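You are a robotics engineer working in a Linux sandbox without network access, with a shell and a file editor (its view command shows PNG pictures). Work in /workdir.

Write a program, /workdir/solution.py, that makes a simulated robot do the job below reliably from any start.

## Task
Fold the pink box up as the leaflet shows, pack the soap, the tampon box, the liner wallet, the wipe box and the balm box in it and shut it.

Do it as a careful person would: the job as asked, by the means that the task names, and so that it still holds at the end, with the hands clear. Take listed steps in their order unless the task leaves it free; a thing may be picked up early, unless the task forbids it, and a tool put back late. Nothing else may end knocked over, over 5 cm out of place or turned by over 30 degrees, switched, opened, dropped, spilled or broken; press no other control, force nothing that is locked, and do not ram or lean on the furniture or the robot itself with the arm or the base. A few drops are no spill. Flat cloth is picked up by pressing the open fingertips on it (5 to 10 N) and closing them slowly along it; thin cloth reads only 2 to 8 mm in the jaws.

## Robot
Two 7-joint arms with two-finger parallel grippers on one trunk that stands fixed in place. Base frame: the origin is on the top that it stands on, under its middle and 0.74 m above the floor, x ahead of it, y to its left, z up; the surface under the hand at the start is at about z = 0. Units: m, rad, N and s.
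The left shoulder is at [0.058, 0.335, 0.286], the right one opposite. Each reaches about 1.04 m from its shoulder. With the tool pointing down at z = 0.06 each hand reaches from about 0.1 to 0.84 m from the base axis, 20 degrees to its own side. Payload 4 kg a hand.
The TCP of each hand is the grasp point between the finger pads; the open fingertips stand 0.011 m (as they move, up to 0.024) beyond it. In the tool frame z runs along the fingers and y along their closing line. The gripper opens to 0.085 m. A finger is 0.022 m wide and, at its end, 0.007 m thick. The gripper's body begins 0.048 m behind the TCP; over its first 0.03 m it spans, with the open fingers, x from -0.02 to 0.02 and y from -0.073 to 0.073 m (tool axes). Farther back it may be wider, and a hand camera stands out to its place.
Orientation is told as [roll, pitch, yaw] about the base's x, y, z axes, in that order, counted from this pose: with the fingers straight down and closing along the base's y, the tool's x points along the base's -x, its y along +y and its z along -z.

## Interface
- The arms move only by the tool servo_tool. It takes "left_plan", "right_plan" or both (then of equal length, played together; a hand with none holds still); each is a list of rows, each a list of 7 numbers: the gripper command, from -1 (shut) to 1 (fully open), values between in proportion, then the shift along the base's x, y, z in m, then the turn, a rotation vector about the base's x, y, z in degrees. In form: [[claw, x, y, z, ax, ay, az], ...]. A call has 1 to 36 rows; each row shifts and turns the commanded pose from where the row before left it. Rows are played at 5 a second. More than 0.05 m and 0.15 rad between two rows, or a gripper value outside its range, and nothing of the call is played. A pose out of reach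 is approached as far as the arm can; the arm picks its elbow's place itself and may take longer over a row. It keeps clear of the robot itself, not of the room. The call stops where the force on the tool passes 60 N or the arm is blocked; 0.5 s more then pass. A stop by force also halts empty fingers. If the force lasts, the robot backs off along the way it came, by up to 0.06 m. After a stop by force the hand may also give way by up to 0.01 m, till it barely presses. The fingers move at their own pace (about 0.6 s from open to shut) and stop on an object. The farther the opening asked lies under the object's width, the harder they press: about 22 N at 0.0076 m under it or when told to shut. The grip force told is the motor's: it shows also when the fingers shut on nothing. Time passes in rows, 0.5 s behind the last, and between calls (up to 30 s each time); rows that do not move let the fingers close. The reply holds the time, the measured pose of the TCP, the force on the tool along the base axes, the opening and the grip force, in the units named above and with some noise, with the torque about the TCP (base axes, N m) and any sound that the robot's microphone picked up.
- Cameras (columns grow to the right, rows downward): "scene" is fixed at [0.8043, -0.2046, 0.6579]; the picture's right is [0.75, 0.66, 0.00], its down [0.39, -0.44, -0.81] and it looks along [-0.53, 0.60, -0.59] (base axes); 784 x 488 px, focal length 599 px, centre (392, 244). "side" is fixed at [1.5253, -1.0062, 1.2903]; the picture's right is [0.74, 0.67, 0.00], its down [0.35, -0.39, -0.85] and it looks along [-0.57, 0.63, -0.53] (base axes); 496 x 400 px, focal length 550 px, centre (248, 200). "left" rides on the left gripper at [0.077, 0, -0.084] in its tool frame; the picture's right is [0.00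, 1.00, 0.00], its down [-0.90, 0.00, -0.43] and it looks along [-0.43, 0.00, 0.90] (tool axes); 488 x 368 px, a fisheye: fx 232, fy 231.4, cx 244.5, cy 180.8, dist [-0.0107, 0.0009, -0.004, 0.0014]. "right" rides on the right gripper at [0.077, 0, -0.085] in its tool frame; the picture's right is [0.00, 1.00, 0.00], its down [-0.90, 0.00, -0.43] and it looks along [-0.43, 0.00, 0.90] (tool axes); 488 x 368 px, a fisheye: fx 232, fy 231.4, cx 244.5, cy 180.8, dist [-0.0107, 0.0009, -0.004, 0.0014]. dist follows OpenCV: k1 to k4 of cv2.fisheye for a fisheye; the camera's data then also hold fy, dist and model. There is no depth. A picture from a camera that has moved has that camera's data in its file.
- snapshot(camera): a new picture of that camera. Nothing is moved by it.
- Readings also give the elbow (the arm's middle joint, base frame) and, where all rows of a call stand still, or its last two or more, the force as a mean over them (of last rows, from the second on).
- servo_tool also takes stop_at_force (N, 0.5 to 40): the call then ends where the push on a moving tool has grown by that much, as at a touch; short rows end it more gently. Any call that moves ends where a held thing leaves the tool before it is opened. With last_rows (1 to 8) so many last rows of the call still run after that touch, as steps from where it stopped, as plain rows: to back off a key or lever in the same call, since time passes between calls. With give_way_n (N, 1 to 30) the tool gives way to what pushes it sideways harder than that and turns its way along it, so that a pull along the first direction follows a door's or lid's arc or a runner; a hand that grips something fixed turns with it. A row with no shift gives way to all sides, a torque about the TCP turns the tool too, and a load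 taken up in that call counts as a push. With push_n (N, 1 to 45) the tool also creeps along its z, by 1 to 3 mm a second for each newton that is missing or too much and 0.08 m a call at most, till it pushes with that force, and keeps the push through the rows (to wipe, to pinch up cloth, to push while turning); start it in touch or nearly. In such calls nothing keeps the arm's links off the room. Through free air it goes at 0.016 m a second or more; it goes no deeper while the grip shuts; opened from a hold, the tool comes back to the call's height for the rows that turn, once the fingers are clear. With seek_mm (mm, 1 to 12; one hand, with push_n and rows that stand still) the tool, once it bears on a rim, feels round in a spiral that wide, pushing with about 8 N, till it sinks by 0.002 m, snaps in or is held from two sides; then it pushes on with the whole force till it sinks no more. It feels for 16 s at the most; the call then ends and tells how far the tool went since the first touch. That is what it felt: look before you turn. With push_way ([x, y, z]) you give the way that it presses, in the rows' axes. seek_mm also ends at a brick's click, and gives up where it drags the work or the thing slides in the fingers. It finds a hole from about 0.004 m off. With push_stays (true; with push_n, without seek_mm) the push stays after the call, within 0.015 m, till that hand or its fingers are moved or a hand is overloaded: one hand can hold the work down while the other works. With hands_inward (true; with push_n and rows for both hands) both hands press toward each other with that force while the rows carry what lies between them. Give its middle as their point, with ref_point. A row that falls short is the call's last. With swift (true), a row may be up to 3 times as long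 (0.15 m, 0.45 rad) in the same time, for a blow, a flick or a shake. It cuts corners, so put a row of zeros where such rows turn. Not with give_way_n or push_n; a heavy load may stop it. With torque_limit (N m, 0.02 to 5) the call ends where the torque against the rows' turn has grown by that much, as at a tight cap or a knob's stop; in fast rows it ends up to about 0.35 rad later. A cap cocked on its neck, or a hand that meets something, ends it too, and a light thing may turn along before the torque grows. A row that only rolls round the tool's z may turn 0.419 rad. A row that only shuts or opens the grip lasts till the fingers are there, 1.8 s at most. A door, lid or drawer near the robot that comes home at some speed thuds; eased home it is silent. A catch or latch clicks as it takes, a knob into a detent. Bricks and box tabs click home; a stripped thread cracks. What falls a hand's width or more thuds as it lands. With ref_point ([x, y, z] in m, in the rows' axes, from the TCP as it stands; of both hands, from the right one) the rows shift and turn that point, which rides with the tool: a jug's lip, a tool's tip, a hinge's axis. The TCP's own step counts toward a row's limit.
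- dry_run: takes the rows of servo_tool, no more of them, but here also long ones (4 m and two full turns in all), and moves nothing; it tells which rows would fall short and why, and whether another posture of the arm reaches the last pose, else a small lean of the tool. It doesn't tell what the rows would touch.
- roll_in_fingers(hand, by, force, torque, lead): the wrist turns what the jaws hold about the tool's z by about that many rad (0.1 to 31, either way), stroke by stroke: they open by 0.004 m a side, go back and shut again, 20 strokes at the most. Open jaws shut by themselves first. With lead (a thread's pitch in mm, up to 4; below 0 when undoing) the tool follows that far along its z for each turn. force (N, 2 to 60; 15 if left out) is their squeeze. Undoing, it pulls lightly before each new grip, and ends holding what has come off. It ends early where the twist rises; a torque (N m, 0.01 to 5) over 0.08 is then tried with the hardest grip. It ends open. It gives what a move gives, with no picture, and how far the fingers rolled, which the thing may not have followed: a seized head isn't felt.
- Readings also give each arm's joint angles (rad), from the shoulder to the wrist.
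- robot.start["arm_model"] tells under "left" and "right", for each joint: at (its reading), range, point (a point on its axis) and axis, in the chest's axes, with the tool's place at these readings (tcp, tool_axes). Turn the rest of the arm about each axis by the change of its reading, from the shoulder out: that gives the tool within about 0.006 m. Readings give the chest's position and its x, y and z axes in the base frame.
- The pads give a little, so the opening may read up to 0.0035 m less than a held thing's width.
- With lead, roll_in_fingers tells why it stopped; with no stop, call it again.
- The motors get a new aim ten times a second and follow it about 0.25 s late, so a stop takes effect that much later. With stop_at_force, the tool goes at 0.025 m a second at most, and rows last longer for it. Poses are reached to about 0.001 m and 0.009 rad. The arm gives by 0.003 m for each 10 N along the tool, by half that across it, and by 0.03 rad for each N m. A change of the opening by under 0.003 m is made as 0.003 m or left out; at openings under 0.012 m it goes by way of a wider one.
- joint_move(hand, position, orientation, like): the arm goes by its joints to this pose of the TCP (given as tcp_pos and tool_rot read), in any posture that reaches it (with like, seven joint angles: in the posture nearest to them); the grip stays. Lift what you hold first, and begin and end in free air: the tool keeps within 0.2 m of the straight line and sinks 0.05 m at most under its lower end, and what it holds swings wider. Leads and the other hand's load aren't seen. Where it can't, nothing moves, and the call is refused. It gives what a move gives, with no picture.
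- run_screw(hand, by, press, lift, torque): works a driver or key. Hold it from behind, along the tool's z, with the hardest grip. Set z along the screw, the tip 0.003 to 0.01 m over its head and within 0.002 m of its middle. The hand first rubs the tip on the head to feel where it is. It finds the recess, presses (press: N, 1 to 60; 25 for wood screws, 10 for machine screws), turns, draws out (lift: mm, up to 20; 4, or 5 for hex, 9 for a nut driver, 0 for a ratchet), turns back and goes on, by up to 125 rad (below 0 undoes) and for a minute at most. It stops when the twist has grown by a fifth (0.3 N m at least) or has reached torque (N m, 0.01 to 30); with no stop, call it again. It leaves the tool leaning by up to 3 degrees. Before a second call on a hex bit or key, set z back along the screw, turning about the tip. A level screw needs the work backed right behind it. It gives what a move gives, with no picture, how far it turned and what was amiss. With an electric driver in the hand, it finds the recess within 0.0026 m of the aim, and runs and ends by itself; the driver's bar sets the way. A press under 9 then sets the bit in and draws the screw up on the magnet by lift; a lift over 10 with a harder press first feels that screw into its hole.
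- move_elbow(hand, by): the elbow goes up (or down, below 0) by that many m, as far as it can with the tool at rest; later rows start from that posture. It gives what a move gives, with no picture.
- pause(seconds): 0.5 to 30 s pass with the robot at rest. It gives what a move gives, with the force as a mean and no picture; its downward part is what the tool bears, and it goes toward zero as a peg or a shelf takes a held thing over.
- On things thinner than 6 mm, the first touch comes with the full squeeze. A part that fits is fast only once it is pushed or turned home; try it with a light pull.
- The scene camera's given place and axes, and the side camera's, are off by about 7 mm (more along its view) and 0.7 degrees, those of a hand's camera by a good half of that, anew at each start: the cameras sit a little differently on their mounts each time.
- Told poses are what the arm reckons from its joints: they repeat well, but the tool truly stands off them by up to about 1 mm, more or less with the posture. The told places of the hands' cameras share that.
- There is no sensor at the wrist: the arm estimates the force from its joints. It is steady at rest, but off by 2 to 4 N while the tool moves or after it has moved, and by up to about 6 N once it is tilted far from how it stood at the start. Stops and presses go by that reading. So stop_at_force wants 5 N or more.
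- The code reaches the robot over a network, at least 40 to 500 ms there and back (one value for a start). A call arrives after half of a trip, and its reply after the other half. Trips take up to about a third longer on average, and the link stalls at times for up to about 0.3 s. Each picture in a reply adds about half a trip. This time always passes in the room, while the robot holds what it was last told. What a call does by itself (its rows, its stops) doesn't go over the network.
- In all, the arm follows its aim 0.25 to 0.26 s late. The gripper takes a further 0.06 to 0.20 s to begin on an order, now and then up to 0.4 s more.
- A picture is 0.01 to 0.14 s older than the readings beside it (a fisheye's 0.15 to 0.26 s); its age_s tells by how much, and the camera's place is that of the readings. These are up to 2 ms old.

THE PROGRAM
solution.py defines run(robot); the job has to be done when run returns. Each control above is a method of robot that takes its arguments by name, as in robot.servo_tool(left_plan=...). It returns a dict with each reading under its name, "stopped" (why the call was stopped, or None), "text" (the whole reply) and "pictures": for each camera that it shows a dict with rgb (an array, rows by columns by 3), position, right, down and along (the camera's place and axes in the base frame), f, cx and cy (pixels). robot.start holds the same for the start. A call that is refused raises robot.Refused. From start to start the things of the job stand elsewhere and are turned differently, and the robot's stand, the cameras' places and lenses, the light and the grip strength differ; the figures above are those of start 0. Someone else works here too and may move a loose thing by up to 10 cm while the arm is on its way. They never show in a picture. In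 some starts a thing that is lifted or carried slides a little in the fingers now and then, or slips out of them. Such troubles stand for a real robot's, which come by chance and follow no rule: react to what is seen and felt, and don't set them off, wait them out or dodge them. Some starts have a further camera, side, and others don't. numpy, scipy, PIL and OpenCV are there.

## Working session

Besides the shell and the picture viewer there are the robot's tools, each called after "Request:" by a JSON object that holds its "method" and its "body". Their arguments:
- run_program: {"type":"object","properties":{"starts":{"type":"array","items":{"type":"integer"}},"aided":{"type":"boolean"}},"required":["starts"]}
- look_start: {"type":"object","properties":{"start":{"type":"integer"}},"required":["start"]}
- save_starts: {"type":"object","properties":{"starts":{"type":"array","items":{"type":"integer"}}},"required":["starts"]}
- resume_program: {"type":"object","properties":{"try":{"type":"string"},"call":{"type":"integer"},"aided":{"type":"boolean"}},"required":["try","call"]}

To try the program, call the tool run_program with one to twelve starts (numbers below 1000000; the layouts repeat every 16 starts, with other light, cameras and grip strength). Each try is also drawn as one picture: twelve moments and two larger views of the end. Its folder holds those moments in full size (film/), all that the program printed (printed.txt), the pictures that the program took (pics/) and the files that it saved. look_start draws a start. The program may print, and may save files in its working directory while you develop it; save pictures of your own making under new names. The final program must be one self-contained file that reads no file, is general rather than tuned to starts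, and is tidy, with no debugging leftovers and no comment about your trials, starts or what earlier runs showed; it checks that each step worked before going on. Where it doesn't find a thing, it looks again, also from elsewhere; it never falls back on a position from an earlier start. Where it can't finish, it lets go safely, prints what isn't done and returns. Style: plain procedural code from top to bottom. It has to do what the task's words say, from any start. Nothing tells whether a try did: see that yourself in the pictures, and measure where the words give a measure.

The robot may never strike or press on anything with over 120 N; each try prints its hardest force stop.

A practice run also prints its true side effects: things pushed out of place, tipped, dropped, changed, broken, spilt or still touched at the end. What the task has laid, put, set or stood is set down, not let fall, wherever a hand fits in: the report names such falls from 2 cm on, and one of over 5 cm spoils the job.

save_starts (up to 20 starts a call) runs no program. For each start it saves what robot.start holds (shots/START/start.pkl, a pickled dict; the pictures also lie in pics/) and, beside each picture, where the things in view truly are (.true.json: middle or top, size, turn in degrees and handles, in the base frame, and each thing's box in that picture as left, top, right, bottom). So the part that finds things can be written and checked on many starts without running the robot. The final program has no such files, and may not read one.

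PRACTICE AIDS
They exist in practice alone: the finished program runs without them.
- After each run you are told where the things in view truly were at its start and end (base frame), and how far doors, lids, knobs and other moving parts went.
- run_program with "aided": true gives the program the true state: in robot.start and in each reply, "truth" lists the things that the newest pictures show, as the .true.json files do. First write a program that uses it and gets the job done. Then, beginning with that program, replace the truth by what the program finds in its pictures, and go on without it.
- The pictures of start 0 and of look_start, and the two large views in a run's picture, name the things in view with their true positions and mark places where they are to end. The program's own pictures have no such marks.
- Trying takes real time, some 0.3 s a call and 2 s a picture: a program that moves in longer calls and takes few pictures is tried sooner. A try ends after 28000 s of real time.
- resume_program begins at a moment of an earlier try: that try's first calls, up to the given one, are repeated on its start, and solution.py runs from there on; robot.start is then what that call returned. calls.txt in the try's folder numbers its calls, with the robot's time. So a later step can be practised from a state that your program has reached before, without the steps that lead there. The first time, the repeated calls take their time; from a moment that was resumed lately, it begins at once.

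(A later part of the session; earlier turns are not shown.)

Request:
{"method": "run_program", "body": {"starts": [600,601,602,603,604,605,606,607], "aided": true}}

```text
start 600: the program ran to its end; ended at 673 s after 283 calls; force stops 0; side effects: order soap was dropped, not set down; soap was let fall 7 cm into its place; picture: runs/048_start600/film.png
truly, at the start (base frame, m): pink box middle [0.306, 0.277, 0.002], turned 78.0 degrees; soap middle [0.212, -0.056, 0.011], turned 76.0 degrees; pink box inside top [0.304, 0.278, 0.003], turned 78.0 degrees; tampon box middle [0.393, 0.052, 0.013], turned -156.0 degrees; liner wallet middle [0.391, -0.059, 0.009], turned 68.0 degrees; wipe box middle [0.387, 0.478, 0.01], turned 179.0 degrees; balm box middle [0.204, 0.571, 0.011], turned 82.0 degrees; pink box right front ear middle [0.432, 0.387, 0.002], turned to -0.0 degrees (shut 90.0, open 0.0); pink box right side middle [0.335, 0.408, 0.002], turned to 0.0 degrees (shut 90.0, open 0.0); pink box left front ear middle [0.374, 0.125, 0.002], turned to -0.0 degrees (shut 90.0, open 0.0); pink box right back ear middle [0.241, 0.429, 0.002], turned to 0.0 degrees (shut 90.0, open 0.0); pink box left side middle [0.277, 0.146, 0.002], turned to 0.0 degrees (shut 90.0, open 0.0); pink box front wall middle [0.401, 0.257, 0.002], turned to -0.0 degrees (shut 90.0, open 0.0); pink box wall top middle [0.426, 0.251, 0.002], turned to -0.0 degrees (shut 90.0, open 0.0); pink box inner wall middle [0.451, 0.246, 0.002], turned to 0.0 degrees (shut 90.0, open 0.0); pink box left back ear middle [0.183, 0.167, 0.002], turned to 0.0 degrees (shut 90.0, open 0.0)
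truly, at the end (base frame, m): pink box middle [0.372, 0.001, 0.002], turned 90.0 degrees; soap middle [0.397, -0.007, 0.014], turned -90.0 degrees; pink box inside top [0.37, 0.001, 0.003], turned 90.0 degrees; tampon box middle [0.392, -0.072, 0.016], turned 179.0 degrees; liner wallet middle [0.341, 0.048, 0.012], turned 90.0 degrees; wipe box middle [0.332, -0.041, 0.013], turned 90.0 degrees; balm box middle [0.397, 0.065, 0.014], turned 90.0 degrees; pink box right side middle [0.372, 0.113, 0.024], turned to 89.5 degrees (shut 90.0, open 0.0); pink box left side middle [0.372, -0.111, 0.024], turned to 89.5 degrees (shut 90.0, open 0.0); pink box right lid wing middle [0.369, 0.107, 0.026], turned to 93.9 degrees (shut 90.0, open 0.0); pink box left lid wing middle [0.369, -0.105, 0.026], turned to 93.9 degrees (shut 90.0, open 0.0); pink box left back ear middle [0.301, -0.085, 0.024], turned to 89.5 degrees (shut 90.0, open 0.0); pink box right back ear middle [0.301, 0.087, 0.024], turned to 89.5 degrees (shut 90.0, open 0.0); pink box right front ear middle [0.443, 0.084, 0.024], turned to 89.6 degrees (shut 90.0, open 0.0); pink box left front ear middle [0.443, -0.082, 0.024], turned to 89.6 degrees (shut 90.0, open 0.0); pink box lid middle [0.367, 0.001, 0.043], turned to 93.3 degrees (shut 90.0, open 0.0)
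truly, parts that move: pink box right front ear turns from 90 (shut) to 0 (open) degrees: -0 at the start, -16.3 to 115.2 on the way, 89.6 at the end; pink box right side turns from 90 (shut) to 0 (open) degrees: 0 at the start, 0 to 143.3 on the way, 89.5 at the end; pink box left front ear turns from 90 (shut) to 0 (open) degrees: -0 at the start, -18.7 to 121.6 on the way, 89.6 at the end; pink box right back ear turns from 90 (shut) to 0 (open) degrees: 0 at the start, -16.7 to 89.5 on the way, 89.5 at the end; pink box left side turns from 90 (shut) to 0 (open) degrees: 0 at the start, 0 to 144.2 on the way, 89.5 at the end; pink box front wall turns from 90 (shut) to 0 (open) degrees: -0 at the start, -0 to 90.4 on the way, 89.3 at the end; pink box wall top turns from 90 (shut) to 0 (open) degrees: -0 at the start, -0 to 97.6 on the way, 86.9 at the end; pink box inner wall turns from 90 (shut) to 0 (open) degrees: 0 at the start, 0 to 108.8 on the way, 92.2 at the end
The box is folded, packed and shut.

start 601: the program ran to its end; ended at 635 s after 223 calls; force stops 0; side effects: order soap was dropped, not set down; soap was let fall 6 cm into its place; picture: runs/048_start601/film.png
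truly, at the start (base frame, m): pink box middle [0.316, 0.311, 0.002], turned 90.0 degrees; soap middle [0.42, 0.067, 0.011], turned -83.0 degrees; pink box inside top [0.315, 0.311, 0.003], turned 90.0 degrees; tampon box middle [0.315, -0.046, 0.013], turned -27.0 degrees; liner wallet middle [0.254, -0.179, 0.009], turned -20.0 degrees; wipe box middle [0.26, 0.591, 0.01], turned -78.0 degrees; balm box middle [0.429, 0.555, 0.011], turned 118.0 degrees; pink box right front ear middle [0.416, 0.444, 0.002], turned to -0.0 degrees (shut 90.0, open 0.0); pink box left front ear middle [0.415, 0.176, 0.002], turned to -0.0 degrees (shut 90.0, open 0.0); pink box left side middle [0.315, 0.177, 0.002], turned to 0.0 degrees (shut 90.0, open 0.0); pink box right side middle [0.317, 0.445, 0.002], turned to 0.0 degrees (shut 90.0, open 0.0); pink box left back ear middle [0.219, 0.177, 0.002], turned to 0.0 degrees (shut 90.0, open 0.0); pink box inner wall middle [0.464, 0.31, 0.002], turned to 0.0 degrees (shut 90.0, open 0.0); pink box wall top middle [0.439, 0.31, 0.002], turned to -0.0 degrees (shut 90.0, open 0.0); pink box front wall middle [0.413, 0.31, 0.002], turned to -0.0 degrees (shut 90.0, open 0.0); pink box right back ear middle [0.221, 0.445, 0.002], turned to 0.0 degrees (shut 90.0, open 0.0)
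truly, at the end (base frame, m): pink box middle [0.378, 0.001, 0.002], turned 90.0 degrees; soap middle [0.4, -0.009, 0.014], turned -90.0 degrees; pink box inside top [0.376, 0.001, 0.003], turned 90.0 degrees; tampon box middle [0.394, -0.069, 0.016], turned -177.0 degrees; liner wallet middle [0.346, 0.043, 0.012], turned -90.0 degrees; wipe box middle [0.338, -0.035, 0.013], turned -89.0 degrees; balm box middle [0.4, 0.063, 0.014], turned 90.0 degrees; pink box right side middle [0.378, 0.113, 0.024], turned to 89.3 degrees (shut 90.0, open 0.0); pink box right lid wing middle [0.376, 0.107, 0.027], turned to 95.4 degrees (shut 90.0, open 0.0); pink box left side middle [0.377, -0.11, 0.024], turned to 89.3 degrees (shut 90.0, open 0.0); pink box left lid wing middle [0.375, -0.104, 0.027], turned to 94.9 degrees (shut 90.0, open 0.0); pink box right back ear middle [0.307, 0.088, 0.024], turned to 89.7 degrees (shut 90.0, open 0.0); pink box left back ear middle [0.306, -0.085, 0.024], turned to 89.7 degrees (shut 90.0, open 0.0); pink box right front ear middle [0.449, 0.084, 0.024], turned to 89.6 degrees (shut 90.0, open 0.0); pink box left front ear middle [0.448, -0.082, 0.024], turned to 89.6 degrees (shut 90.0, open 0.0); pink box lid middle [0.373, 0.001, 0.044], turned to 91.9 degrees (shut 90.0, open 0.0)
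truly, parts that move: pink box right front ear turns from 90 (shut) to 0 (open) degrees: -0 at the start, -16 to 121.4 on the way, 89.6 at the end; pink box left front ear turns from 90 (shut) to 0 (open) degrees: -0 at the start, -14.9 to 124.9 on the way, 89.6 at the end; pink box left side turns from 90 (shut) to 0 (open) degrees: 0 at the start, 0 to 143.1 on the way, 89.3 at the end; pink box right side turns from 90 (shut) to 0 (open) degrees: 0 at the start, 0 to 143.2 on the way, 89.3 at the end; pink box left back ear turns from 90 (shut) to 0 (open) degrees: 0 at the start, -15.6 to 89.7 on the way, 89.7 at the end; pink box inner wall turns from 90 (shut) to 0 (open) degrees: 0 at the start, 0 to 109.3 on the way, 90.6 at the end; pink box wall top turns from 90 (shut) to 0 (open) degrees: -0 at the start, -0 to 97.3 on the way, 88.5 at the end; pink box front wall turns from 90 (shut) to 0 (open) degrees: -0 at the start, -0 to 90 on the way, 89.3 at the end
The box is folded, packed and shut.

start 602: the program ran to its end; ended at 539 s after 238 calls; force stops 0; side effects: none; picture: runs/048_start602/film.png
truly, at the start (base frame, m): pink box middle [0.279, 0.144, 0.002], turned 93.0 degrees; soap middle [0.301, -0.105, 0.011], turned -23.0 degrees; pink box inside top [0.277, 0.144, 0.003], turned 93.0 degrees; tampon box middle [0.396, -0.187, 0.013], turned 35.0 degrees; liner wallet middle [0.187, -0.209, 0.009], turned 124.0 degrees; wipe box middle [0.153, 0.363, 0.01], turned 73.0 degrees; balm box middle [0.303, 0.392, 0.011], turned 139.0 degrees; pink box left front ear middle [0.386, 0.016, 0.002], turned to -0.0 degrees (shut 90.0, open 0.0); pink box left side middle [0.287, 0.01, 0.002], turned to 0.0 degrees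 (shut 90.0, open 0.0); pink box right front ear middle [0.37, 0.284, 0.002], turned to -0.0 degrees (shut 90.0, open 0.0); pink box front wall middle [0.375, 0.15, 0.002], turned to -0.0 degrees (shut 90.0, open 0.0); pink box wall top middle [0.401, 0.151, 0.002], turned to -0.0 degrees (shut 90.0, open 0.0); pink box inner wall middle [0.427, 0.153, 0.002], turned to 0.0 degrees (shut 90.0, open 0.0); pink box left back ear middle [0.191, 0.005, 0.002], turned to 0.0 degrees (shut 90.0, open 0.0); pink box right side middle [0.271, 0.278, 0.002], turned to 0.0 degrees (shut 90.0, open 0.0); pink box back wall middle [0.182, 0.139, 0.002], turned to -0.0 degrees (shut 90.0, open 0.0)
truly, at the end (base frame, m): pink box middle [0.372, -0.001, 0.002], turned 90.0 degrees; soap middle [0.397, -0.01, 0.014], turned -88.0 degrees; pink box inside top [0.371, -0.001, 0.003], turned 90.0 degrees; tampon box middle [0.396, -0.073, 0.016], turned -6.0 degrees; liner wallet middle [0.344, 0.044, 0.012], turned 90.0 degrees; wipe box middle [0.339, -0.038, 0.013], turned 90.0 degrees; balm box middle [0.397, 0.063, 0.014], turned 90.0 degrees; pink box left side middle [0.372, -0.112, 0.024], turned to 89.3 degrees (shut 90.0, open 0.0); pink box left lid wing middle [0.37, -0.107, 0.027], turned to 93.4 degrees (shut 90.0, open 0.0); pink box right side middle [0.373, 0.111, 0.024], turned to 89.3 degrees (shut 90.0, open 0.0); pink box right lid wing middle [0.37, 0.105, 0.027], turned to 93.4 degrees (shut 90.0, open 0.0); pink box left back ear middle [0.301, -0.087, 0.024], turned to 89.8 degrees (shut 90.0, open 0.0); pink box left front ear middle [0.443, -0.084, 0.024], turned to 89.6 degrees (shut 90.0, open 0.0); pink box right front ear middle [0.444, 0.082, 0.024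], turned to 89.6 degrees (shut 90.0, open 0.0); pink box lid middle [0.368, -0.001, 0.044], turned to 91.8 degrees (shut 90.0, open 0.0); pink box wall top middle [0.443, -0.001, 0.047], turned to 85.7 degrees (shut 90.0, open 0.0)
truly, parts that move: pink box left front ear turns from 90 (shut) to 0 (open) degrees: -0 at the start, -17.1 to 121.9 on the way, 89.6 at the end; pink box left side turns from 90 (shut) to 0 (open) degrees: 0 at the start, 0 to 143.6 on the way, 89.3 at the end; pink box right front ear turns from 90 (shut) to 0 (open) degrees: -0 at the start, -17.7 to 120.2 on the way, 89.6 at the end; pink box front wall turns from 90 (shut) to 0 (open) degrees: -0 at the start, -0 to 90.5 on the way, 89.4 at the end; pink box wall top turns from 90 (shut) to 0 (open) degrees: -0 at the start, -0 to 97.7 on the way, 85.7 at the end; pink box inner wall turns from 90 (shut) to 0 (open) degrees: 0 at the start, 0 to 109.3 on the way, 93.4 at the end; pink box left back ear turns from 90 (shut) to 0 (open) degrees: 0 at the start, -17.5 to 89.8 on the way, 89.8 at the end; pink box right side turns from 90 (shut) to 0 (open) degrees: 0 at the start, 0 to 143.8 on the way, 89.3 at the end
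The box is folded, packed and shut.

start 603: the program ran to its end; ended at 618 s after 277 calls; force stops 0; side effects: none; picture: runs/048_start603/film.png
truly, at the start (base frame, m): pink box middle [0.314, 0.237, 0.002], turned 97.0 degrees; soap middle [0.37, -0.002, 0.011], turned -47.0 degrees; pink box inside top [0.312, 0.236, 0.003], turned 97.0 degrees; tampon box middle [0.284, -0.034, 0.013], turned -12.0 degrees; liner wallet middle [0.253, -0.181, 0.009], turned 90.0 degrees; wipe box middle [0.265, 0.495, 0.01], turned -45.0 degrees; balm box middle [0.285, 0.576, 0.011], turned 4.0 degrees; pink box left side middle [0.331, 0.104, 0.002], turned to 0.0 degrees (shut 90.0, open 0.0); pink box left front ear middle [0.43, 0.117, 0.002], turned to -0.0 degrees (shut 90.0, open 0.0); pink box left back ear middle [0.236, 0.092, 0.002], turned to 0.0 degrees (shut 90.0, open 0.0); pink box front wall middle [0.41, 0.249, 0.002], turned to -0.0 degrees (shut 90.0, open 0.0); pink box wall top middle [0.436, 0.252, 0.002], turned to -0.0 degrees (shut 90.0, open 0.0); pink box inner wall middle [0.461, 0.256, 0.002], turned to -0.0 degrees (shut 90.0, open 0.0); pink box left lid wing middle [0.141, 0.089, 0.002], turned to 0.0 degrees (shut 90.0, open 0.0); pink box back wall middle [0.218, 0.224, 0.002], turned to -0.0 degrees (shut 90.0, open 0.0); pink box lid middle [0.127, 0.212, 0.002], turned to -0.0 degrees (shut 90.0, open 0.0)
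truly, at the end (base frame, m): pink box middle [0.373, -0.002, 0.002], turned 90.0 degrees; soap middle [0.396, -0.009, 0.014], turned -90.0 degrees; pink box inside top [0.371, -0.002, 0.003], turned 90.0 degrees; tampon box middle [0.393, -0.071, 0.016], turned 7.0 degrees; liner wallet middle [0.343, 0.042, 0.012], turned 90.0 degrees; wipe box middle [0.337, -0.042, 0.013], turned -90.0 degrees; balm box middle [0.395, 0.06, 0.014], turned 91.0 degrees; pink box left side middle [0.373, -0.114, 0.024], turned to 89.4 degrees (shut 90.0, open 0.0); pink box right side middle [0.372, 0.109, 0.024], turned to 89.4 degrees (shut 90.0, open 0.0); pink box left lid wing middle [0.37, -0.108, 0.027], turned to 93.7 degrees (shut 90.0, open 0.0); pink box left back ear middle [0.302, -0.089, 0.024], turned to 89.6 degrees (shut 90.0, open 0.0); pink box right front ear middle [0.443, 0.081, 0.024], turned to 89.6 degrees (shut 90.0, open 0.0); pink box left front ear middle [0.444, -0.085, 0.024], turned to 89.6 degrees (shut 90.0, open 0.0); pink box lid middle [0.368, -0.002, 0.044], turned to 92.4 degrees (shut 90.0, open 0.0); pink box wall top middle [0.444, -0.002, 0.047], turned to 90.1 degrees (shut 90.0, open 0.0); pink box back wall middle [0.298, -0.003, 0.024], turned to 90.0 degrees (shut 90.0, open 0.0)
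truly, parts that move: pink box left side turns from 90 (shut) to 0 (open) degrees: 0 at the start, 0 to 143.7 on the way, 89.4 at the end; pink box left front ear turns from 90 (shut) to 0 (open) degrees: -0 at the start, -17.5 to 119.1 on the way, 89.6 at the end; pink box left back ear turns from 90 (shut) to 0 (open) degrees: 0 at the start, -17.8 to 89.6 on the way, 89.6 at the end; pink box front wall turns from 90 (shut) to 0 (open) degrees: -0 at the start, -0 to 90.4 on the way, 89.3 at the end; pink box wall top turns from 90 (shut) to 0 (open) degrees: -0 at the start, -0 to 97.6 on the way, 90.1 at the end; pink box inner wall turns from 90 (shut) to 0 (open) degrees: -0 at the start, -0 to 109.7 on the way, 89 at the end; pink box left lid wing turns from 90 (shut) to 0 (open) degrees: 0 at the start, 0 to 172 on the way, 93.7 at the end; pink box back wall turns from 90 (shut) to 0 (open) degrees: -0 at the start, -0 to 90 on the way, 90 at the end
The box is folded, packed and shut.

start 604: the program ran to its end; ended at 1355 s after 587 calls; force stops 0; side effects: none; picture: runs/048_start604/film.png
truly, at the start (base frame, m): pink box middle [0.316, 0.271, 0.002], turned 96.0 degrees; soap middle [0.404, -0.011, 0.011], turned -25.0 degrees; pink box inside top [0.314, 0.271, 0.003], turned 96.0 degrees; tampon box middle [0.284, -0.009, 0.013], turned -76.0 degrees; liner wallet middle [0.263, -0.187, 0.009], turned -40.0 degrees; wipe box middle [0.194, 0.551, 0.01], turned 27.0 degrees; balm box middle [0.312, 0.659, 0.011], turned -89.0 degrees; pink box left side middle [0.33, 0.138, 0.002], turned to 0.0 degrees (shut 90.0, open 0.0); pink box left front ear middle [0.428, 0.148, 0.002], turned to -0.0 degrees (shut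 90.0, open 0.0); pink box left back ear middle [0.234, 0.128, 0.002], turned to 0.0 degrees (shut 90.0, open 0.0); pink box right front ear middle [0.4, 0.415, 0.002], turned to -0.0 degrees (shut 90.0, open 0.0); pink box right side middle [0.302, 0.404, 0.002], turned to 0.0 degrees (shut 90.0, open 0.0); pink box left lid wing middle [0.139, 0.128, 0.002], turned to 0.0 degrees (shut 90.0, open 0.0); pink box front wall middle [0.412, 0.281, 0.002], turned to -0.0 degrees (shut 90.0, open 0.0); pink box wall top middle [0.438, 0.284, 0.002], turned to -0.0 degrees (shut 90.0, open 0.0); pink box inner wall middle [0.463, 0.287, 0.002], turned to -0.0 degrees (shut 90.0, open 0.0)
truly, at the end (base frame, m): pink box middle [0.376, -0.002, 0.002], turned 92.0 degrees; soap middle [0.394, -0.007, 0.014], turned -87.0 degrees; pink box inside top [0.374, -0.002, 0.003], turned 92.0 degrees; tampon box middle [0.395, -0.071, 0.016], turned -177.0 degrees; liner wallet middle [0.345, 0.041, 0.012], turned -88.0 degrees; balm box middle [0.399, 0.063, 0.014], turned -88.0 degrees; pink box right side middle [0.372, 0.109, 0.024], turned to 89.8 degrees (shut 90.0, open 0.0); pink box right lid wing middle [0.367, 0.103, 0.027], turned to 94.5 degrees (shut 90.0, open 0.0); pink box left side middle [0.38, -0.114, 0.024], turned to 89.8 degrees (shut 90.0, open 0.0); pink box left lid wing middle [0.375, -0.108, 0.027], turned to 94.4 degrees (shut 90.0, open 0.0); pink box left back ear middle [0.308, -0.091, 0.024], turned to 89.4 degrees (shut 90.0, open 0.0); pink box right front ear middle [0.444, 0.083, 0.024], turned to 89.6 degrees (shut 90.0, open 0.0); pink box left front ear middle [0.45, -0.083, 0.024], turned to 89.6 degrees (shut 90.0, open 0.0); pink box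 lid middle [0.369, -0.002, 0.044], turned to 94.6 degrees (shut 90.0, open 0.0); pink box wall top middle [0.447, 0.0, 0.046], turned to 94.2 degrees (shut 90.0, open 0.0); pink box back wall middle [0.301, -0.005, 0.024], turned to 87.3 degrees (shut 90.0, open 0.0)
truly, parts that move: pink box left side turns from 90 (shut) to 0 (open) degrees: 0 at the start, 0 to 144.6 on the way, 89.8 at the end; pink box left front ear turns from 90 (shut) to 0 (open) degrees: -0 at the start, -19.6 to 118.2 on the way, 89.6 at the end; pink box left back ear turns from 90 (shut) to 0 (open) degrees: 0 at the start, -20.1 to 89.4 on the way, 89.4 at the end; pink box right front ear turns from 90 (shut) to 0 (open) degrees: -0 at the start, -17.8 to 117.9 on the way, 89.6 at the end; pink box right side turns from 90 (shut) to 0 (open) degrees: 0 at the start, 0 to 143.9 on the way, 89.8 at the end; pink box left lid wing turns from 90 (shut) to 0 (open) degrees: 0 at the start, 0 to 172 on the way, 94.4 at the end; pink box front wall turns from 90 (shut) to 0 (open) degrees: -0 at the start, -0 to 90.6 on the way, 89.4 at the end; pink box wall top turns from 90 (shut) to 0 (open) degrees: -0 at the start, -0 to 97.7 on the way, 94.2 at the end
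The box is folded, packed and shut.

start 605: the program ran to its end; ended at 1003 s after 481 calls; force stops 0; side effects: none; picture: runs/048_start605/film.png
truly, at the start (base frame, m): pink box middle [0.272, 0.237, 0.002], turned 97.0 degrees; soap middle [0.284, -0.123, 0.011], turned -31.0 degrees; pink box inside top [0.271, 0.237, 0.003], turned 97.0 degrees; tampon box middle [0.273, -0.033, 0.013], turned -167.0 degrees; liner wallet middle [0.092, -0.063, 0.009], turned 180.0 degrees; wipe box middle [0.39, 0.465, 0.01], turned 22.0 degrees; balm box middle [0.226, 0.606, 0.011], turned 105.0 degrees; pink box right front ear middle [0.353, 0.383, 0.002], turned to -0.0 degrees (shut 90.0, open 0.0); pink box left front ear middle [0.388, 0.117, 0.002], turned to -0.0 degrees (shut 90.0, open 0.0); pink box left side middle [0.29, 0.104, 0.002], turned to 0.0 degrees (shut 90.0, open 0.0); pink box right side middle [0.255, 0.37, 0.002], turned to 0.0 degrees (shut 90.0, open 0.0); pink box inner wall middle [0.419, 0.256, 0.002], turned to 0.0 degrees (shut 90.0, open 0.0); pink box wall top middle [0.394, 0.253, 0.002], turned to -0.0 degrees (shut 90.0, open 0.0); pink box left back ear middle [0.194, 0.092, 0.002], turned to 0.0 degrees (shut 90.0, open 0.0); pink box front wall middle [0.368, 0.249, 0.002], turned to -0.0 degrees (shut 90.0, open 0.0); pink box right back ear middle [0.16, 0.357, 0.002], turned to 0.0 degrees (shut 90.0, open 0.0)
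truly, at the end (base frame, m): pink box middle [0.377, 0.003, 0.002], turned 89.0 degrees; soap middle [0.399, -0.004, 0.014], turned -92.0 degrees; pink box inside top [0.375, 0.003, 0.003], turned 89.0 degrees; tampon box middle [0.39, -0.07, 0.016], turned 177.0 degrees; liner wallet middle [0.346, 0.049, 0.012], turned 89.0 degrees; wipe box middle [0.412, -0.25, 0.01], turned 90.0 degrees; balm box middle [0.365, -0.328, 0.011], turned 90.0 degrees; pink box wall top middle [0.448, 0.002, 0.047], turned to 88.6 degrees (shut 90.0, open 0.0); pink box inner wall middle [0.444, 0.002, 0.025], turned to 90.4 degrees (shut 90.0, open 0.0); pink box front wall middle [0.451, 0.002, 0.024], turned to 89.3 degrees (shut 90.0, open 0.0); pink box right front ear middle [0.448, 0.086, 0.024], turned to 89.6 degrees (shut 90.0, open 0.0); pink box left front ear middle [0.447, -0.081, 0.024], turned to 89.6 degrees (shut 90.0, open 0.0); pink box right side middle [0.378, 0.115, 0.024], turned to 89.2 degrees (shut 90.0, open 0.0); pink box left side middle [0.376, -0.109, 0.024], turned to 89.3 degrees (shut 90.0, open 0.0); pink box right back ear middle [0.304, 0.09, 0.024], turned to 82.8 degrees (shut 90.0, open 0.0); pink box left back ear middle [0.304, -0.083, 0.024], turned to 86.2 degrees (shut 90.0, open 0.0)
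truly, parts that move: pink box right front ear turns from 90 (shut) to 0 (open) degrees: -0 at the start, -15.2 to 122.6 on the way, 89.6 at the end; pink box left front ear turns from 90 (shut) to 0 (open) degrees: -0 at the start, -16.9 to 127.5 on the way, 89.6 at the end; pink box left side turns from 90 (shut) to 0 (open) degrees: 0 at the start, 0 to 143.5 on the way, 89.3 at the end; pink box right side turns from 90 (shut) to 0 (open) degrees: 0 at the start, 0 to 143.2 on the way, 89.2 at the end; pink box inner wall turns from 90 (shut) to 0 (open) degrees: 0 at the start, 0 to 108.7 on the way, 90.4 at the end; pink box wall top turns from 90 (shut) to 0 (open) degrees: -0 at the start, -0 to 97.6 on the way, 88.6 at the end; pink box left back ear turns from 90 (shut) to 0 (open) degrees: 0 at the start, -17.3 to 86.7 on the way, 86.2 at the end; pink box front wall turns from 90 (shut) to 0 (open) degrees: -0 at the start, -0.1 to 90.4 on the way, 89.3 at the end
Stopped: the things could not all be put in their places.
Not done: packing the things, shutting the lid.

start 606: the program ran to its end; ended at 633 s after 226 calls; force stops 1, the hardest at 60 N; side effects: order soap was dropped, not set down; soap was let fall 6 cm into its place; picture: runs/048_start606/film.png
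truly, at the start (base frame, m): pink box middle [0.294, 0.231, 0.002], turned -88.0 degrees; soap middle [0.322, 0.003, 0.011], turned 6.0 degrees; pink box inside top [0.296, 0.231, 0.003], turned -88.0 degrees; tampon box middle [0.239, -0.088, 0.013], turned 135.0 degrees; liner wallet middle [0.399, -0.097, 0.009], turned -55.0 degrees; wipe box middle [0.218, 0.465, 0.01], turned -112.0 degrees; balm box middle [0.38, 0.6, 0.011], turned 104.0 degrees; pink box right back ear middle [0.395, 0.1, 0.002], turned to 0.0 degrees (shut 90.0, open 0.0); pink box right side middle [0.299, 0.097, 0.002], turned to 0.0 degrees (shut 90.0, open 0.0); pink box left back ear middle [0.386, 0.368, 0.002], turned to 0.0 degrees (shut 90.0, open 0.0); pink box left lid wing middle [0.481, 0.361, 0.002], turned to 0.0 degrees (shut 90.0, open 0.0); pink box right lid wing middle [0.489, 0.113, 0.002], turned to 0.0 degrees (shut 90.0, open 0.0); pink box left side middle [0.29, 0.365, 0.002], turned to 0.0 degrees (shut 90.0, open 0.0); pink box right front ear middle [0.2, 0.093, 0.002], turned to -0.0 degrees (shut 90.0, open 0.0); pink box back wall middle [0.391, 0.234, 0.002], turned to -0.0 degrees (shut 90.0, open 0.0); pink box lid middle [0.482, 0.237, 0.002], turned to -0.0 degrees (shut 90.0, open 0.0)
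truly, at the end (base frame, m): pink box middle [0.366, 0.0, 0.002], turned 89.0 degrees; soap middle [0.391, -0.009, 0.014], turned -88.0 degrees; pink box inside top [0.364, 0.0, 0.003], turned 89.0 degrees; tampon box middle [0.385, -0.074, 0.016], turned -5.0 degrees; liner wallet middle [0.334, 0.043, 0.012], turned -90.0 degrees; wipe box middle [0.332, -0.034, 0.013], turned -91.0 degrees; balm box middle [0.388, 0.062, 0.014], turned 90.0 degrees; pink box left side middle [0.364, -0.112, 0.024], turned to 89.4 degrees (shut 90.0, open 0.0); pink box right side middle [0.367, 0.111, 0.024], turned to 89.4 degrees (shut 90.0, open 0.0); pink box left lid wing middle [0.361, -0.106, 0.026], turned to 94.8 degrees (shut 90.0, open 0.0); pink box right lid wing middle [0.364, 0.105, 0.026], turned to 94.7 degrees (shut 90.0, open 0.0); pink box left back ear middle [0.294, -0.086, 0.024], turned to 89.5 degrees (shut 90.0, open 0.0); pink box right back ear middle [0.296, 0.087, 0.024], turned to 89.5 degrees (shut 90.0, open 0.0); pink box left front ear middle [0.435, -0.085, 0.024], turned to 89.6 degrees (shut 90.0, open 0.0); pink box right front ear middle [0.438, 0.082, 0.024], turned to 89.6 degrees (shut 90.0, open 0.0); pink box lid middle [0.361, 0.0, 0.044], turned to 92.7 degrees (shut 90.0, open 0.0)
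truly, parts that move: pink box right back ear turns from 90 (shut) to 0 (open) degrees: 0 at the start, -19.8 to 89.5 on the way, 89.5 at the end; pink box right side turns from 90 (shut) to 0 (open) degrees: 0 at the start, 0 to 144.5 on the way, 89.4 at the end; pink box left back ear turns from 90 (shut) to 0 (open) degrees: 0 at the start, -17.1 to 89.5 on the way, 89.5 at the end; pink box left lid wing turns from 90 (shut) to 0 (open) degrees: 0 at the start, 0 to 172 on the way, 94.8 at the end; pink box right lid wing turns from 90 (shut) to 0 (open) degrees: 0 at the start, 0 to 172 on the way, 94.7 at the end; pink box left side turns from 90 (shut) to 0 (open) degrees: 0 at the start, 0 to 143.4 on the way, 89.4 at the end; pink box right front ear turns from 90 (shut) to 0 (open) degrees: -0 at the start, -19.4 to 123.5 on the way, 89.6 at the end; pink box back wall turns from 90 (shut) to 0 (open) degrees: -0 at the start, -0.4 to 89.8 on the way, 89.8 at the end
The box is folded, packed and shut.

start 607: the program ran to its end; ended at 617 s after 273 calls; force stops 2, the hardest at 61 N; side effects: none; picture: runs/048_start607/film.png
truly, at the start (base frame, m): pink box middle [0.293, 0.225, 0.002], turned 95.0 degrees; soap middle [0.403, -0.108, 0.011], turned -95.0 degrees; pink box inside top [0.291, 0.225, 0.003], turned 95.0 degrees; tampon box middle [0.32, -0.004, 0.013], turned 1.0 degrees; liner wallet middle [0.163, -0.01, 0.009], turned 66.0 degrees; wipe box middle [0.343, 0.512, 0.01], turned 56.0 degrees; balm box middle [0.211, 0.488, 0.011], turned 133.0 degrees; pink box left front ear middle [0.403, 0.099, 0.002], turned to -0.0 degrees (shut 90.0, open 0.0); pink box left side middle [0.304, 0.091, 0.002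], turned to 0.0 degrees (shut 90.0, open 0.0); pink box left back ear middle [0.208, 0.083, 0.002], turned to 0.0 degrees (shut 90.0, open 0.0); pink box front wall middle [0.389, 0.233, 0.002], turned to -0.0 degrees (shut 90.0, open 0.0); pink box wall top middle [0.415, 0.235, 0.002], turned to -0.0 degrees (shut 90.0, open 0.0); pink box inner wall middle [0.44, 0.237, 0.002], turned to 0.0 degrees (shut 90.0, open 0.0); pink box back wall middle [0.196, 0.217, 0.002], turned to -0.0 degrees (shut 90.0, open 0.0); pink box right front ear middle [0.381, 0.367, 0.002], turned to -0.0 degrees (shut 90.0, open 0.0); pink box left lid wing middle [0.113, 0.085, 0.002], turned to 0.0 degrees (shut 90.0, open 0.0)
truly, at the end (base frame, m): pink box middle [0.367, 0.002, 0.002], turned 89.0 degrees; soap middle [0.391, -0.007, 0.014], turned -91.0 degrees; pink box inside top [0.365, 0.002, 0.003], turned 89.0 degrees; tampon box middle [0.402, -0.069, 0.016], turned -1.0 degrees; liner wallet middle [0.381, -0.074, 0.038], turned -90.0 degrees; wipe box middle [0.343, 0.512, 0.01], turned 56.0 degrees; balm box middle [0.211, 0.488, 0.011], turned 133.0 degrees; pink box left side middle [0.364, -0.11, 0.024], turned to 90.1 degrees (shut 90.0, open 0.0); pink box right side middle [0.37, 0.114, 0.024], turned to 89.1 degrees (shut 90.0, open 0.0); pink box right back ear middle [0.295, 0.09, 0.024], turned to 82.8 degrees (shut 90.0, open 0.0); pink box left front ear middle [0.436, -0.083, 0.024], turned to 89.6 degrees (shut 90.0, open 0.0); pink box left back ear middle [0.293, -0.082, 0.024], turned to 86.7 degrees (shut 90.0, open 0.0); pink box right front ear middle [0.44, 0.083, 0.024], turned to 89.6 degrees (shut 90.0, open 0.0); pink box right lid wing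 middle [0.187, 0.112, 0.048], turned to 93.7 degrees (shut 90.0, open 0.0); pink box left lid wing middle [0.182, -0.099, 0.048], turned to 93.7 degrees (shut 90.0, open 0.0); pink box wall top middle [0.438, 0.0, 0.047], turned to 87.7 degrees (shut 90.0, open 0.0)
truly, parts that move: pink box left front ear turns from 90 (shut) to 0 (open) degrees: -0 at the start, -17.3 to 129.4 on the way, 89.6 at the end; pink box left side turns from 90 (shut) to 0 (open) degrees: 0 at the start, 0 to 143.7 on the way, 90.1 at the end; pink box left back ear turns from 90 (shut) to 0 (open) degrees: 0 at the start, -17.6 to 87.3 on the way, 86.7 at the end; pink box front wall turns from 90 (shut) to 0 (open) degrees: -0 at the start, -0 to 90.4 on the way, 89.3 at the end; pink box wall top turns from 90 (shut) to 0 (open) degrees: -0 at the start, -0 to 97.6 on the way, 87.7 at the end; pink box inner wall turns from 90 (shut) to 0 (open) degrees: 0 at the start, 0 to 109.3 on the way, 91.3 at the end; pink box back wall turns from 90 (shut) to 0 (open) degrees: -0 at the start, -0 to 16.5 on the way, 12.9 at the end; pink box right front ear turns from 90 (shut) to 0 (open) degrees: -0 at the start, -16.7 to 118.5 on the way, 89.6 at the end
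Stopped: the tampon box could not be made out.
Not done: packing the things, shutting the lid.
```

```bash
cd /workdir && cat > dev/pl.sh <<'E'
#!/bin/bash
# packing log, short: pl.sh RUN [first] [count]
sed -n '/== 7/,/== 8/p' /workdir/runs/$1/log.txt | grep -v '  see True\|\] \(approach\|look\|pack\|carry\) box' | sed 's/ box(.*//; s/approach/ap/; s/^  //' | awk '/pick_up/{if(p++%3!=1) next} !/pick_up/{p=0} {print}' | tail -n +${2:-1} | head -${3:-999} | cut -c1-90
E
chmod +x dev/pl.sh; for s in 600 601 602 603 606; do echo "-- $s"; dev/pl.sh 048_start$s | grep -A4 DROP | grep -v '^--' | sed 's/^\[[0-9|]*\] //' | cut -c1-60 | tr '\n' ';'; echo; done; echo; dev/pl.sh 048_start607 8 60
```

```text
-- 600
DROP soap at X 56;carry soap: (397 -48 84) h22 m0.89 err(1 0 -0) z14;ap soap: (397 -50 83) h22 m0.83 err(1 -2 -1) z14;ap LID=2;ap soap: (397 -50 83) h22 m0.89 err(1 -2 -1) z14;DROP wipe box at X 65;carry wipe: (342 57 104) h20 m0.95 err(3 -8 -1) z31;ap wipe: (334 78 107) h20 m0.90 err(-5 13 2) z31;ap wipe: (338 64 104) h20 m0.87 err(-1 -1 -1) z31;pick_up R(65 37 37|-1 1 -2|w43);
-- 601
DROP soap at X 35;carry soap: (384 -32 89) h22 m0.88 err(-2 3 -1) z14;ap soap: (384 -30 89) h22 m0.89 err(-2 5 -1) z14;ap soap: (384 -34 89) h22 m0.87 err(-2 1 -1) z14;pick_up R(-38 -13 12|0 2 -2|w42);DROP liner wallet at X 53;carry line: (331 -47 90) h18 m0.93 err(-2 2 -0) z12;ap line: (330 -50 92) h18 m0.83 err(-3 -1 2) z12;ap LID=2;ap line: (331 -49 90) h18 m0.90 err(-2 0 -0) z12;
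-- 602
DROP soap at X 130;carry soap: (360 -152 -4) h66 m0.91 err(1 4 -89) z33;ap soap: (359 -153 -4) h66 m0.95 err(0 3 -89) z33;ap LID=2;ap soap: (360 -154 -5) h66 m0.93 err(1 2 90) z33;DROP liner wallet at X 49;carry line: ;survey;survey;survey;
-- 603
DROP tampon box at X 106;carry tamp: (391 -54 91) h26 m0.92 err(-1 5 1) z28;ap tamp: (391 -55 92) h26 m0.95 err(-1 4 2) z28;ap tamp: (392 -58 93) h26 m0.88 err(0 1 3) z28;pick_up R(-57 -19 16|1 0 -1|w56);DROP balm box at X 84;carry balm: (396 90 -2) h66 m0.78 err(-1 13 88) z33;ap balm: (398 86 87) h22 m0.83 err(1 9 -3) z33;ap balm: (397 77 90) h22 m0.91 err(0 0 0) z33;ap balm: (395 90 93) h22 m0.81 err(-2 13 3) z33;
-- 606
DROP soap at X 38;carry soap: (381 -33 89) h22 m0.89 err(-1 3 -1) z14;ap soap: (381 -32 90) h22 m0.89 err(-1 4 -0) z14;ap soap: (381 -35 90) h22 m0.88 err(-1 1 -0) z14;pick_up R(-36 -10 13|-1 0 1|w42);DROP tampon box at X 98;carry tamp: (390 -45 93) h26 m0.97 err(-1 10 3) z31;ap tamp: (388 -45 98) h26 m0.92 err(-3 10 8) z31;ap tamp: (391 -53 91) h26 m0.89 err(0 2 1) z31;pick_up R(-53 -26 40|-1 -4 15|w55);

[124|327] pick_up R(-255 57 14|-1 0 0|w55)
[127|333] put_down R(-71 -16 16|2 0 1|w55)
pack tamp: (382 -63 89) h26 m0.88 err(-4 2 -1) z16
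ap line: (409 -247 90) h18 m0.96 err(-2 2 -0) z9
[133|343] pick_up R(-252 -41 5|1 0 1|w47)
DROP liner wallet at X 70
carry line: (359 -54 92) h18 m0.91 err(-2 11 -0) z38
ap line: (344 -74 92) h18 m0.81 err(-17 -9 -0) z38
ap line: (359 -66 92) h18 m0.91 err(-2 -1 -0) z38
[147|368] pick_up R(-72 11 35|1 0 0|w70)
[149|371] carry R(-330 5 40|2 -2 2|w70)
[150|372] put_down R(-331 1 23|1 1 39|w70)
see False m0.97 (370 6 90.1) BW~13 FL~40
[155|385] centre_box L(55 -70 14|-1 -1 0|w10)
ap soap: (394 -3 90) h22 m0.83 err(-2 2 -1) z14
ap soap: (394 -4 89) h22 m0.86 err(-2 1 -2) z14
ap tamp: (414 -56 -0) h26 m0.51 err(27 12 90) z16
ap tamp: (413 -62 96) h26 m0.61 err(26 6 6) z16
ap tamp: (415 -63 90) h26 m0.53 err(28 5 -0) z16
ap tamp: (409 -66 89) h26 m0.58 err(22 2 -1) z16
STOP stopped in row 8 (right hand): the force on the tool passed its limit at 61 N (the re
[177|432] pick_up R(-65 -35 43|0 2 5|w74)
carry tamp: (418 -58 90) h50 m0.50 err(16 11 1) z16
[180|440] survey
[183|443] survey
[186|446] survey
search tamp: (412 -42 105) h50 m0.23 err(10 27 16) z16
ap tamp: (395 -78 113) h26 m0.30 err(-7 -9 24) z16
ap tamp: (421 -70 266) h26 m0.53 err(19 -1 -3) z16
ap tamp: (387 -61 72) h26 m0.23 err(-15 8 -17) z16
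ap tamp: (416 -75 92) h50 m0.36 err(14 -6 3) z16
search tamp: (422 -80 111) h26 m0.15 err(20 -11 22) z16
ap tamp: (429 -56 -1) h26 m0.30 err(27 13 -90) z16
ap tamp: (410 -65 175) h26 m0.44 err(8 4 86) z16
search tamp: (436 -66 2) h26 m0.14 err(34 3 -87) z16
ap tamp: (413 -57 90) h50 m0.46 err(11 12 1) z16
ap tamp: (421 -70 90) h50 m0.41 err(19 -1 1) z16
search tamp: (436 -65 5) h26 m0.14 err(34 4 -84) z16
ap tamp: (411 -57 90) h50 m0.44 err(9 12 1) z16
ap tamp: (420 -71 97) h50 m0.41 err(18 -2 8) z16
search tamp: (435 -64 5) h26 m0.15 err(33 5 -84) z16
ap tamp: (413 -57 89) h50 m0.44 err(11 12 0) z16
ap tamp: (406 -70 98) h26 m0.48 err(4 -1 9) z16
search tamp: (430 -61 14) h26 m0.15 err(28 8 -75) z16
FAIL RuntimeError('the tampon box could not be made out')
```

```bash
cd /workdir && dev/pl.sh 048_start605 1 70; echo; dev/pl.sh 048_start604 1 200 | grep -v pick_up | cut -c1-62 | head -70
```

```text
== 7 pack_things call 96 t 275 cpu 20
[99|282] centre_box L(55 -70 13|0 0 -1|w9)
ap soap: (363 -326 89) h22 m0.97 err(-2 2 -1) z11
[105|294] pick_up R(-326 8 9|-1 -1 0|w42)
[107|299] over_walls
DROP soap at X 43
carry soap: (389 -41 90) h22 m0.90 err(-2 2 -0) z14
ap soap: (389 -42 90) h22 m0.94 err(-2 1 -0) z14
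ap soap: (390 -41 90) h22 m0.90 err(-1 2 -0) z14
[119|317] pick_up R(-46 -20 12|0 -1 0|w42)
[121|321] carry R(-330 5 42|-1 -2 0|w42)
[122|322] put_down R(-330 5 9|0 -2 0|w42)
ap soap: (362 -324 90) h22 m0.98 err(-3 2 -0) z11
[128|333] pick_up R(-325 7 9|1 -1 -1|w42)
[131|339] put_down R(-9 -23 12|1 -1 0|w42)
pack soap: (391 -8 90) h22 m0.95 err(-2 2 -0) z14
ap tamp: (313 -251 89) h26 m0.95 err(-2 2 -1) z13
[137|351] pick_up R(-255 55 13|0 -2 0|w55)
[140|356] put_down R(-71 -16 16|0 -1 1|w55)
pack tamp: (382 -67 91) h26 m0.89 err(-2 2 1) z16
ap line: (409 -250 90) h18 m0.97 err(-1 2 -0) z9
[146|367] pick_up R(-254 -38 6|0 -1 1|w49)
[149|373] put_down R(44 31 9|1 -1 2|w49)
pack line: (339 49 90) h18 m0.97 err(-1 2 0) z12
ap wipe: (388 464 22) h20 m0.97 err(-2 -1 0) z10
[155|385] pick_up L(459 -13 7|0 1 -1|w43)
DROP wipe box at X 54
carry wipe: (336 50 81) h20 m0.96 err(-3 -9 0) z31
ap wipe: (339 73 80) h20 m0.90 err(0 14 -1) z31
ap wipe: (337 61 81) h20 m0.86 err(-2 2 -0) z31
[169|412] pick_up R(61 35 35|-1 -1 -1|w43)
[171|416] carry R(-325 4 40|-1 -1 -1|w43)
[172|417] put_down R(-322 4 12|6 -1 16|w43)
ap soap: (392 -2 89) h22 m0.88 err(-2 8 -1) z14
ap soap: (392 -8 89) h22 m0.87 err(-2 2 -1) z14
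ap tamp: (383 -66 90) h26 m0.79 err(-2 3 0) z16
ap tamp: (383 -67 90) h26 m0.85 err(-2 2 0) z16
ap line: (337 49 90) h18 m0.94 err(-3 2 0) z12
ap line: (338 49 91) h18 m0.94 err(-2 2 1) z12
ap wipe: (363 -322 89) h20 m0.97 err(-2 3 -1) z10
[196|469] pick_up R(-322 6 7|1 0 0|w43)
[199|475] put_down R(-37 34 27|-7 9 41|w43)
pack wipe: (337 -38 90) h20 m0.94 err(-1 1 1) z13
ap wipe: (337 -39 89) h20 m0.84 err(-1 0 -0) z13
ap wipe: (337 -39 89) h20 m0.89 err(-1 0 -0) z13
[211|494] pick_up R(-48 40 11|0 -1 0|w65)
[213|498] carry R(-334 12 41|0 -2 0|w65)
[214|499] put_down R(-334 11 8|0 -1 1|w65)
ap soap: (399 -3 90) h22 m0.88 err(-2 3 -0) z14
ap soap: (399 -4 90) h22 m0.89 err(-2 2 -0) z14
ap tamp: (386 -53 178) h26 m0.73 err(-4 13 89) z16
ap tamp: (389 -63 88) h26 m0.82 err(-1 3 -1) z16
ap line: (345 55 90) h18 m0.94 err(-1 4 -0) z12
ap line: (344 53 91) h18 m0.92 err(-2 2 1) z12
ap wipe: (365 -322 90) h20 m0.97 err(-2 3 -0) z10
[238|546] pick_up R(-327 12 6|1 -2 2|w43)
[241|551] put_down R(-37 35 27|-6 9 39|w43)
pack wipe: (343 -33 89) h20 m0.93 err(-2 2 1) z13
ap wipe: (343 -35 87) h20 m0.85 err(-2 0 -1) z13
ap wipe: (343 -35 87) h20 m0.88 err(-2 0 -1) z13
[253|572] pick_up R(-47 41 11|0 -1 0|w65)
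[255|576] carry R(-337 19 41|0 -1 0|w65)
[256|578] put_down R(-337 18 8|0 -1 0|w65)
[259|587] centre_box L(55 -70 13|0 1 0|w10)
ap soap: (392 -6 90) h22 m0.89 err(-1 3 -0) z14
ap soap: (392 -7 89) h22 m0.89 err(-1 2 -1) z14
ap tamp: (381 -66 87) h26 m0.82 err(-2 3 -1) z16
ap tamp: (381 -67 89) h26 m0.87 err(-2 2 1) z16
ap line: (337 51 91) h18 m0.95 err(-1 3 1) z12
ap line: (337 50 90) h18 m0.94 err(-1 2 0) z12

== 7 pack_things call 101 t 313 cpu 18
[104|321] centre_box L(55 -70 13|-1 0 1|w10) IW=91
ap soap: (411 -249 90) h22 m0.98 err(1 0 -0) z11
DROP soap at X 100
carry soap: (414 -93 180) h42 m0.82 err(13 -3 90) z36
ap soap: (409 -92 6) h42 m0.74 err(8 -2 -84) z36
ap soap: (404 -92 90) h22 m0.83 err(3 -2 0) z36
[126|365] carry R(-249 -34 59|1 -1 0|w42)
[127|367] put_down R(-249 -35 31|-2 0 13|w42)
ap soap: (412 -253 90) h22 m0.98 err(2 -1 -0) z11
[136|386] put_down R(-8 -23 13|0 0 -1|w42)
pack soap: (400 -10 91) h22 m0.97 err(2 -1 1) z14
ap tamp: (316 -251 89) h26 m0.97 err(1 0 -0) z13
[145|405] put_down R(-71 -16 16|0 1 0|w55)
pack tamp: (393 -72 90) h26 m0.94 err(2 1 0) z16
ap line: (366 -325 90) h18 m0.98 err(1 0 -0) z9
[153|424] over_walls LID=2
DROP liner wallet at X 88
carry line: (332 -85 42) h50 m0.70 err(-2 -8 -29) z44
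ap line: (331 -67 13) h18 m0.47 err(-3 10 -58) z44
ap line: (336 -79 90) h18 m0.94 err(2 -2 19) z44
ap line: (329 -82 54) h50 m0.73 err(-5 -5 -17) z44
ap line: (336 -78 91) h18 m0.92 err(2 -1 20) z44
carry line: (331 -78 44) h50 m0.79 err(-3 -6 -20) z45
ap line: (324 -70 45) h50 m0.56 err(-10 2 -19) z45
ap line: (337 -73 85) h18 m0.95 err(3 -1 21) z45
ap line: (330 -80 40) h50 m0.75 err(-4 -8 -24) z45
ap line: (336 -73 85) h18 m0.91 err(2 -1 21) z45
carry line: (330 -73 41) h50 m0.80 err(-4 -5 -22) z45
ap line: (326 -70 45) h50 m0.57 err(-8 -2 -18) z45
ap line: (337 -69 83) h18 m0.94 err(3 -1 20) z45
ap line: (329 -74 43) h50 m0.75 err(-5 -6 -20) z45
ap line: (336 -69 85) h18 m0.91 err(2 -1 22) z45
carry line: (330 -71 37) h50 m0.78 err(-3 -5 -20) z45
ap line: (324 -64 39) h50 m0.56 err(-9 2 -18) z45
ap line: (335 -67 55) h18 m0.83 err(2 -1 -2) z45
carry line: (349 -64 79) h18 m0.88 err(-6 -7 -10) z34
ap line: (338 -60 69) h18 m0.80 err(-17 -3 -20) z34
ap line: (357 -58 89) h18 m0.94 err(2 -1 0) z34
carry line: (345 -58 75) h18 m0.83 err(-10 -1 -14) z34
ap line: (340 -57 67) h18 m0.78 err(-15 0 -22) z34
ap line: (357 -57 89) h18 m0.94 err(2 0 0) z34
carry line: (345 -56 68) h18 m0.79 err(-10 0 -22) z34
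ap line: (340 -61 73) h18 m0.84 err(-15 -5 -17) z34
ap line: (357 -57 90) h18 m0.94 err(2 -1 -0) z34
ap line: (342 -59 80) h18 m0.82 err(-13 -3 -10) z34
ap line: (357 -57 90) h18 m0.94 err(2 -1 -0) z34
carry line: (346 -57 78) h18 m0.85 err(-9 -2 -11) z34
ap line: (341 -54 60) h18 m0.75 err(-14 1 -29) z34
ap line: (357 -56 89) h18 m0.94 err(2 -1 0) z34
carry line: (349 -54 88) h18 m0.87 err(-5 -3 -1) z33
ap line: (346 -56 84) h18 m0.83 err(-8 -5 -5) z33
ap line: (356 -52 89) h18 m0.96 err(2 -1 0) z33
carry line: (346 -51 79) h18 m0.87 err(-9 -2 -10) z33
ap line: (348 -51 85) h18 m0.83 err(-7 -2 -4) z33
ap line: (356 -49 89) h18 m0.96 err(1 0 0) z33
carry line: (350 -48 87) h18 m0.86 err(-5 -3 -2) z33
ap line: (347 -49 85) h18 m0.84 err(-8 -4 -4) z33
ap line: (357 -46 89) h18 m0.96 err(2 -1 0) z33
ap line: (350 -40 1) h18 m0.80 err(-5 5 -88) z33
ap line: (357 -47 89) h18 m0.93 err(2 -2 -0) z33
[327|789] carry R(-360 17 50|-1 -2 0|w49)
[328|791] put_down R(-360 17 18|0 -1 3|w49)
[331|800] centre_box L(55 -71 14|-1 1 0|w10)
ap soap: (399 -10 89) h22 m0.97 err(2 0 -0) z14
ap soap: (400 -11 89) h22 m0.92 err(3 -1 -0) z14
ap tamp: (399 -70 -0) h26 m0.92 err(-1 10 -89) z16
ap tamp: (403 -82 89) h26 m0.87 err(3 -2 -0) z16
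ap tamp: (402 -71 90) h26 m0.94 err(2 9 1) z16
ap tamp: (402 -82 89) h26 m0.86 err(2 -2 -0) z16
```

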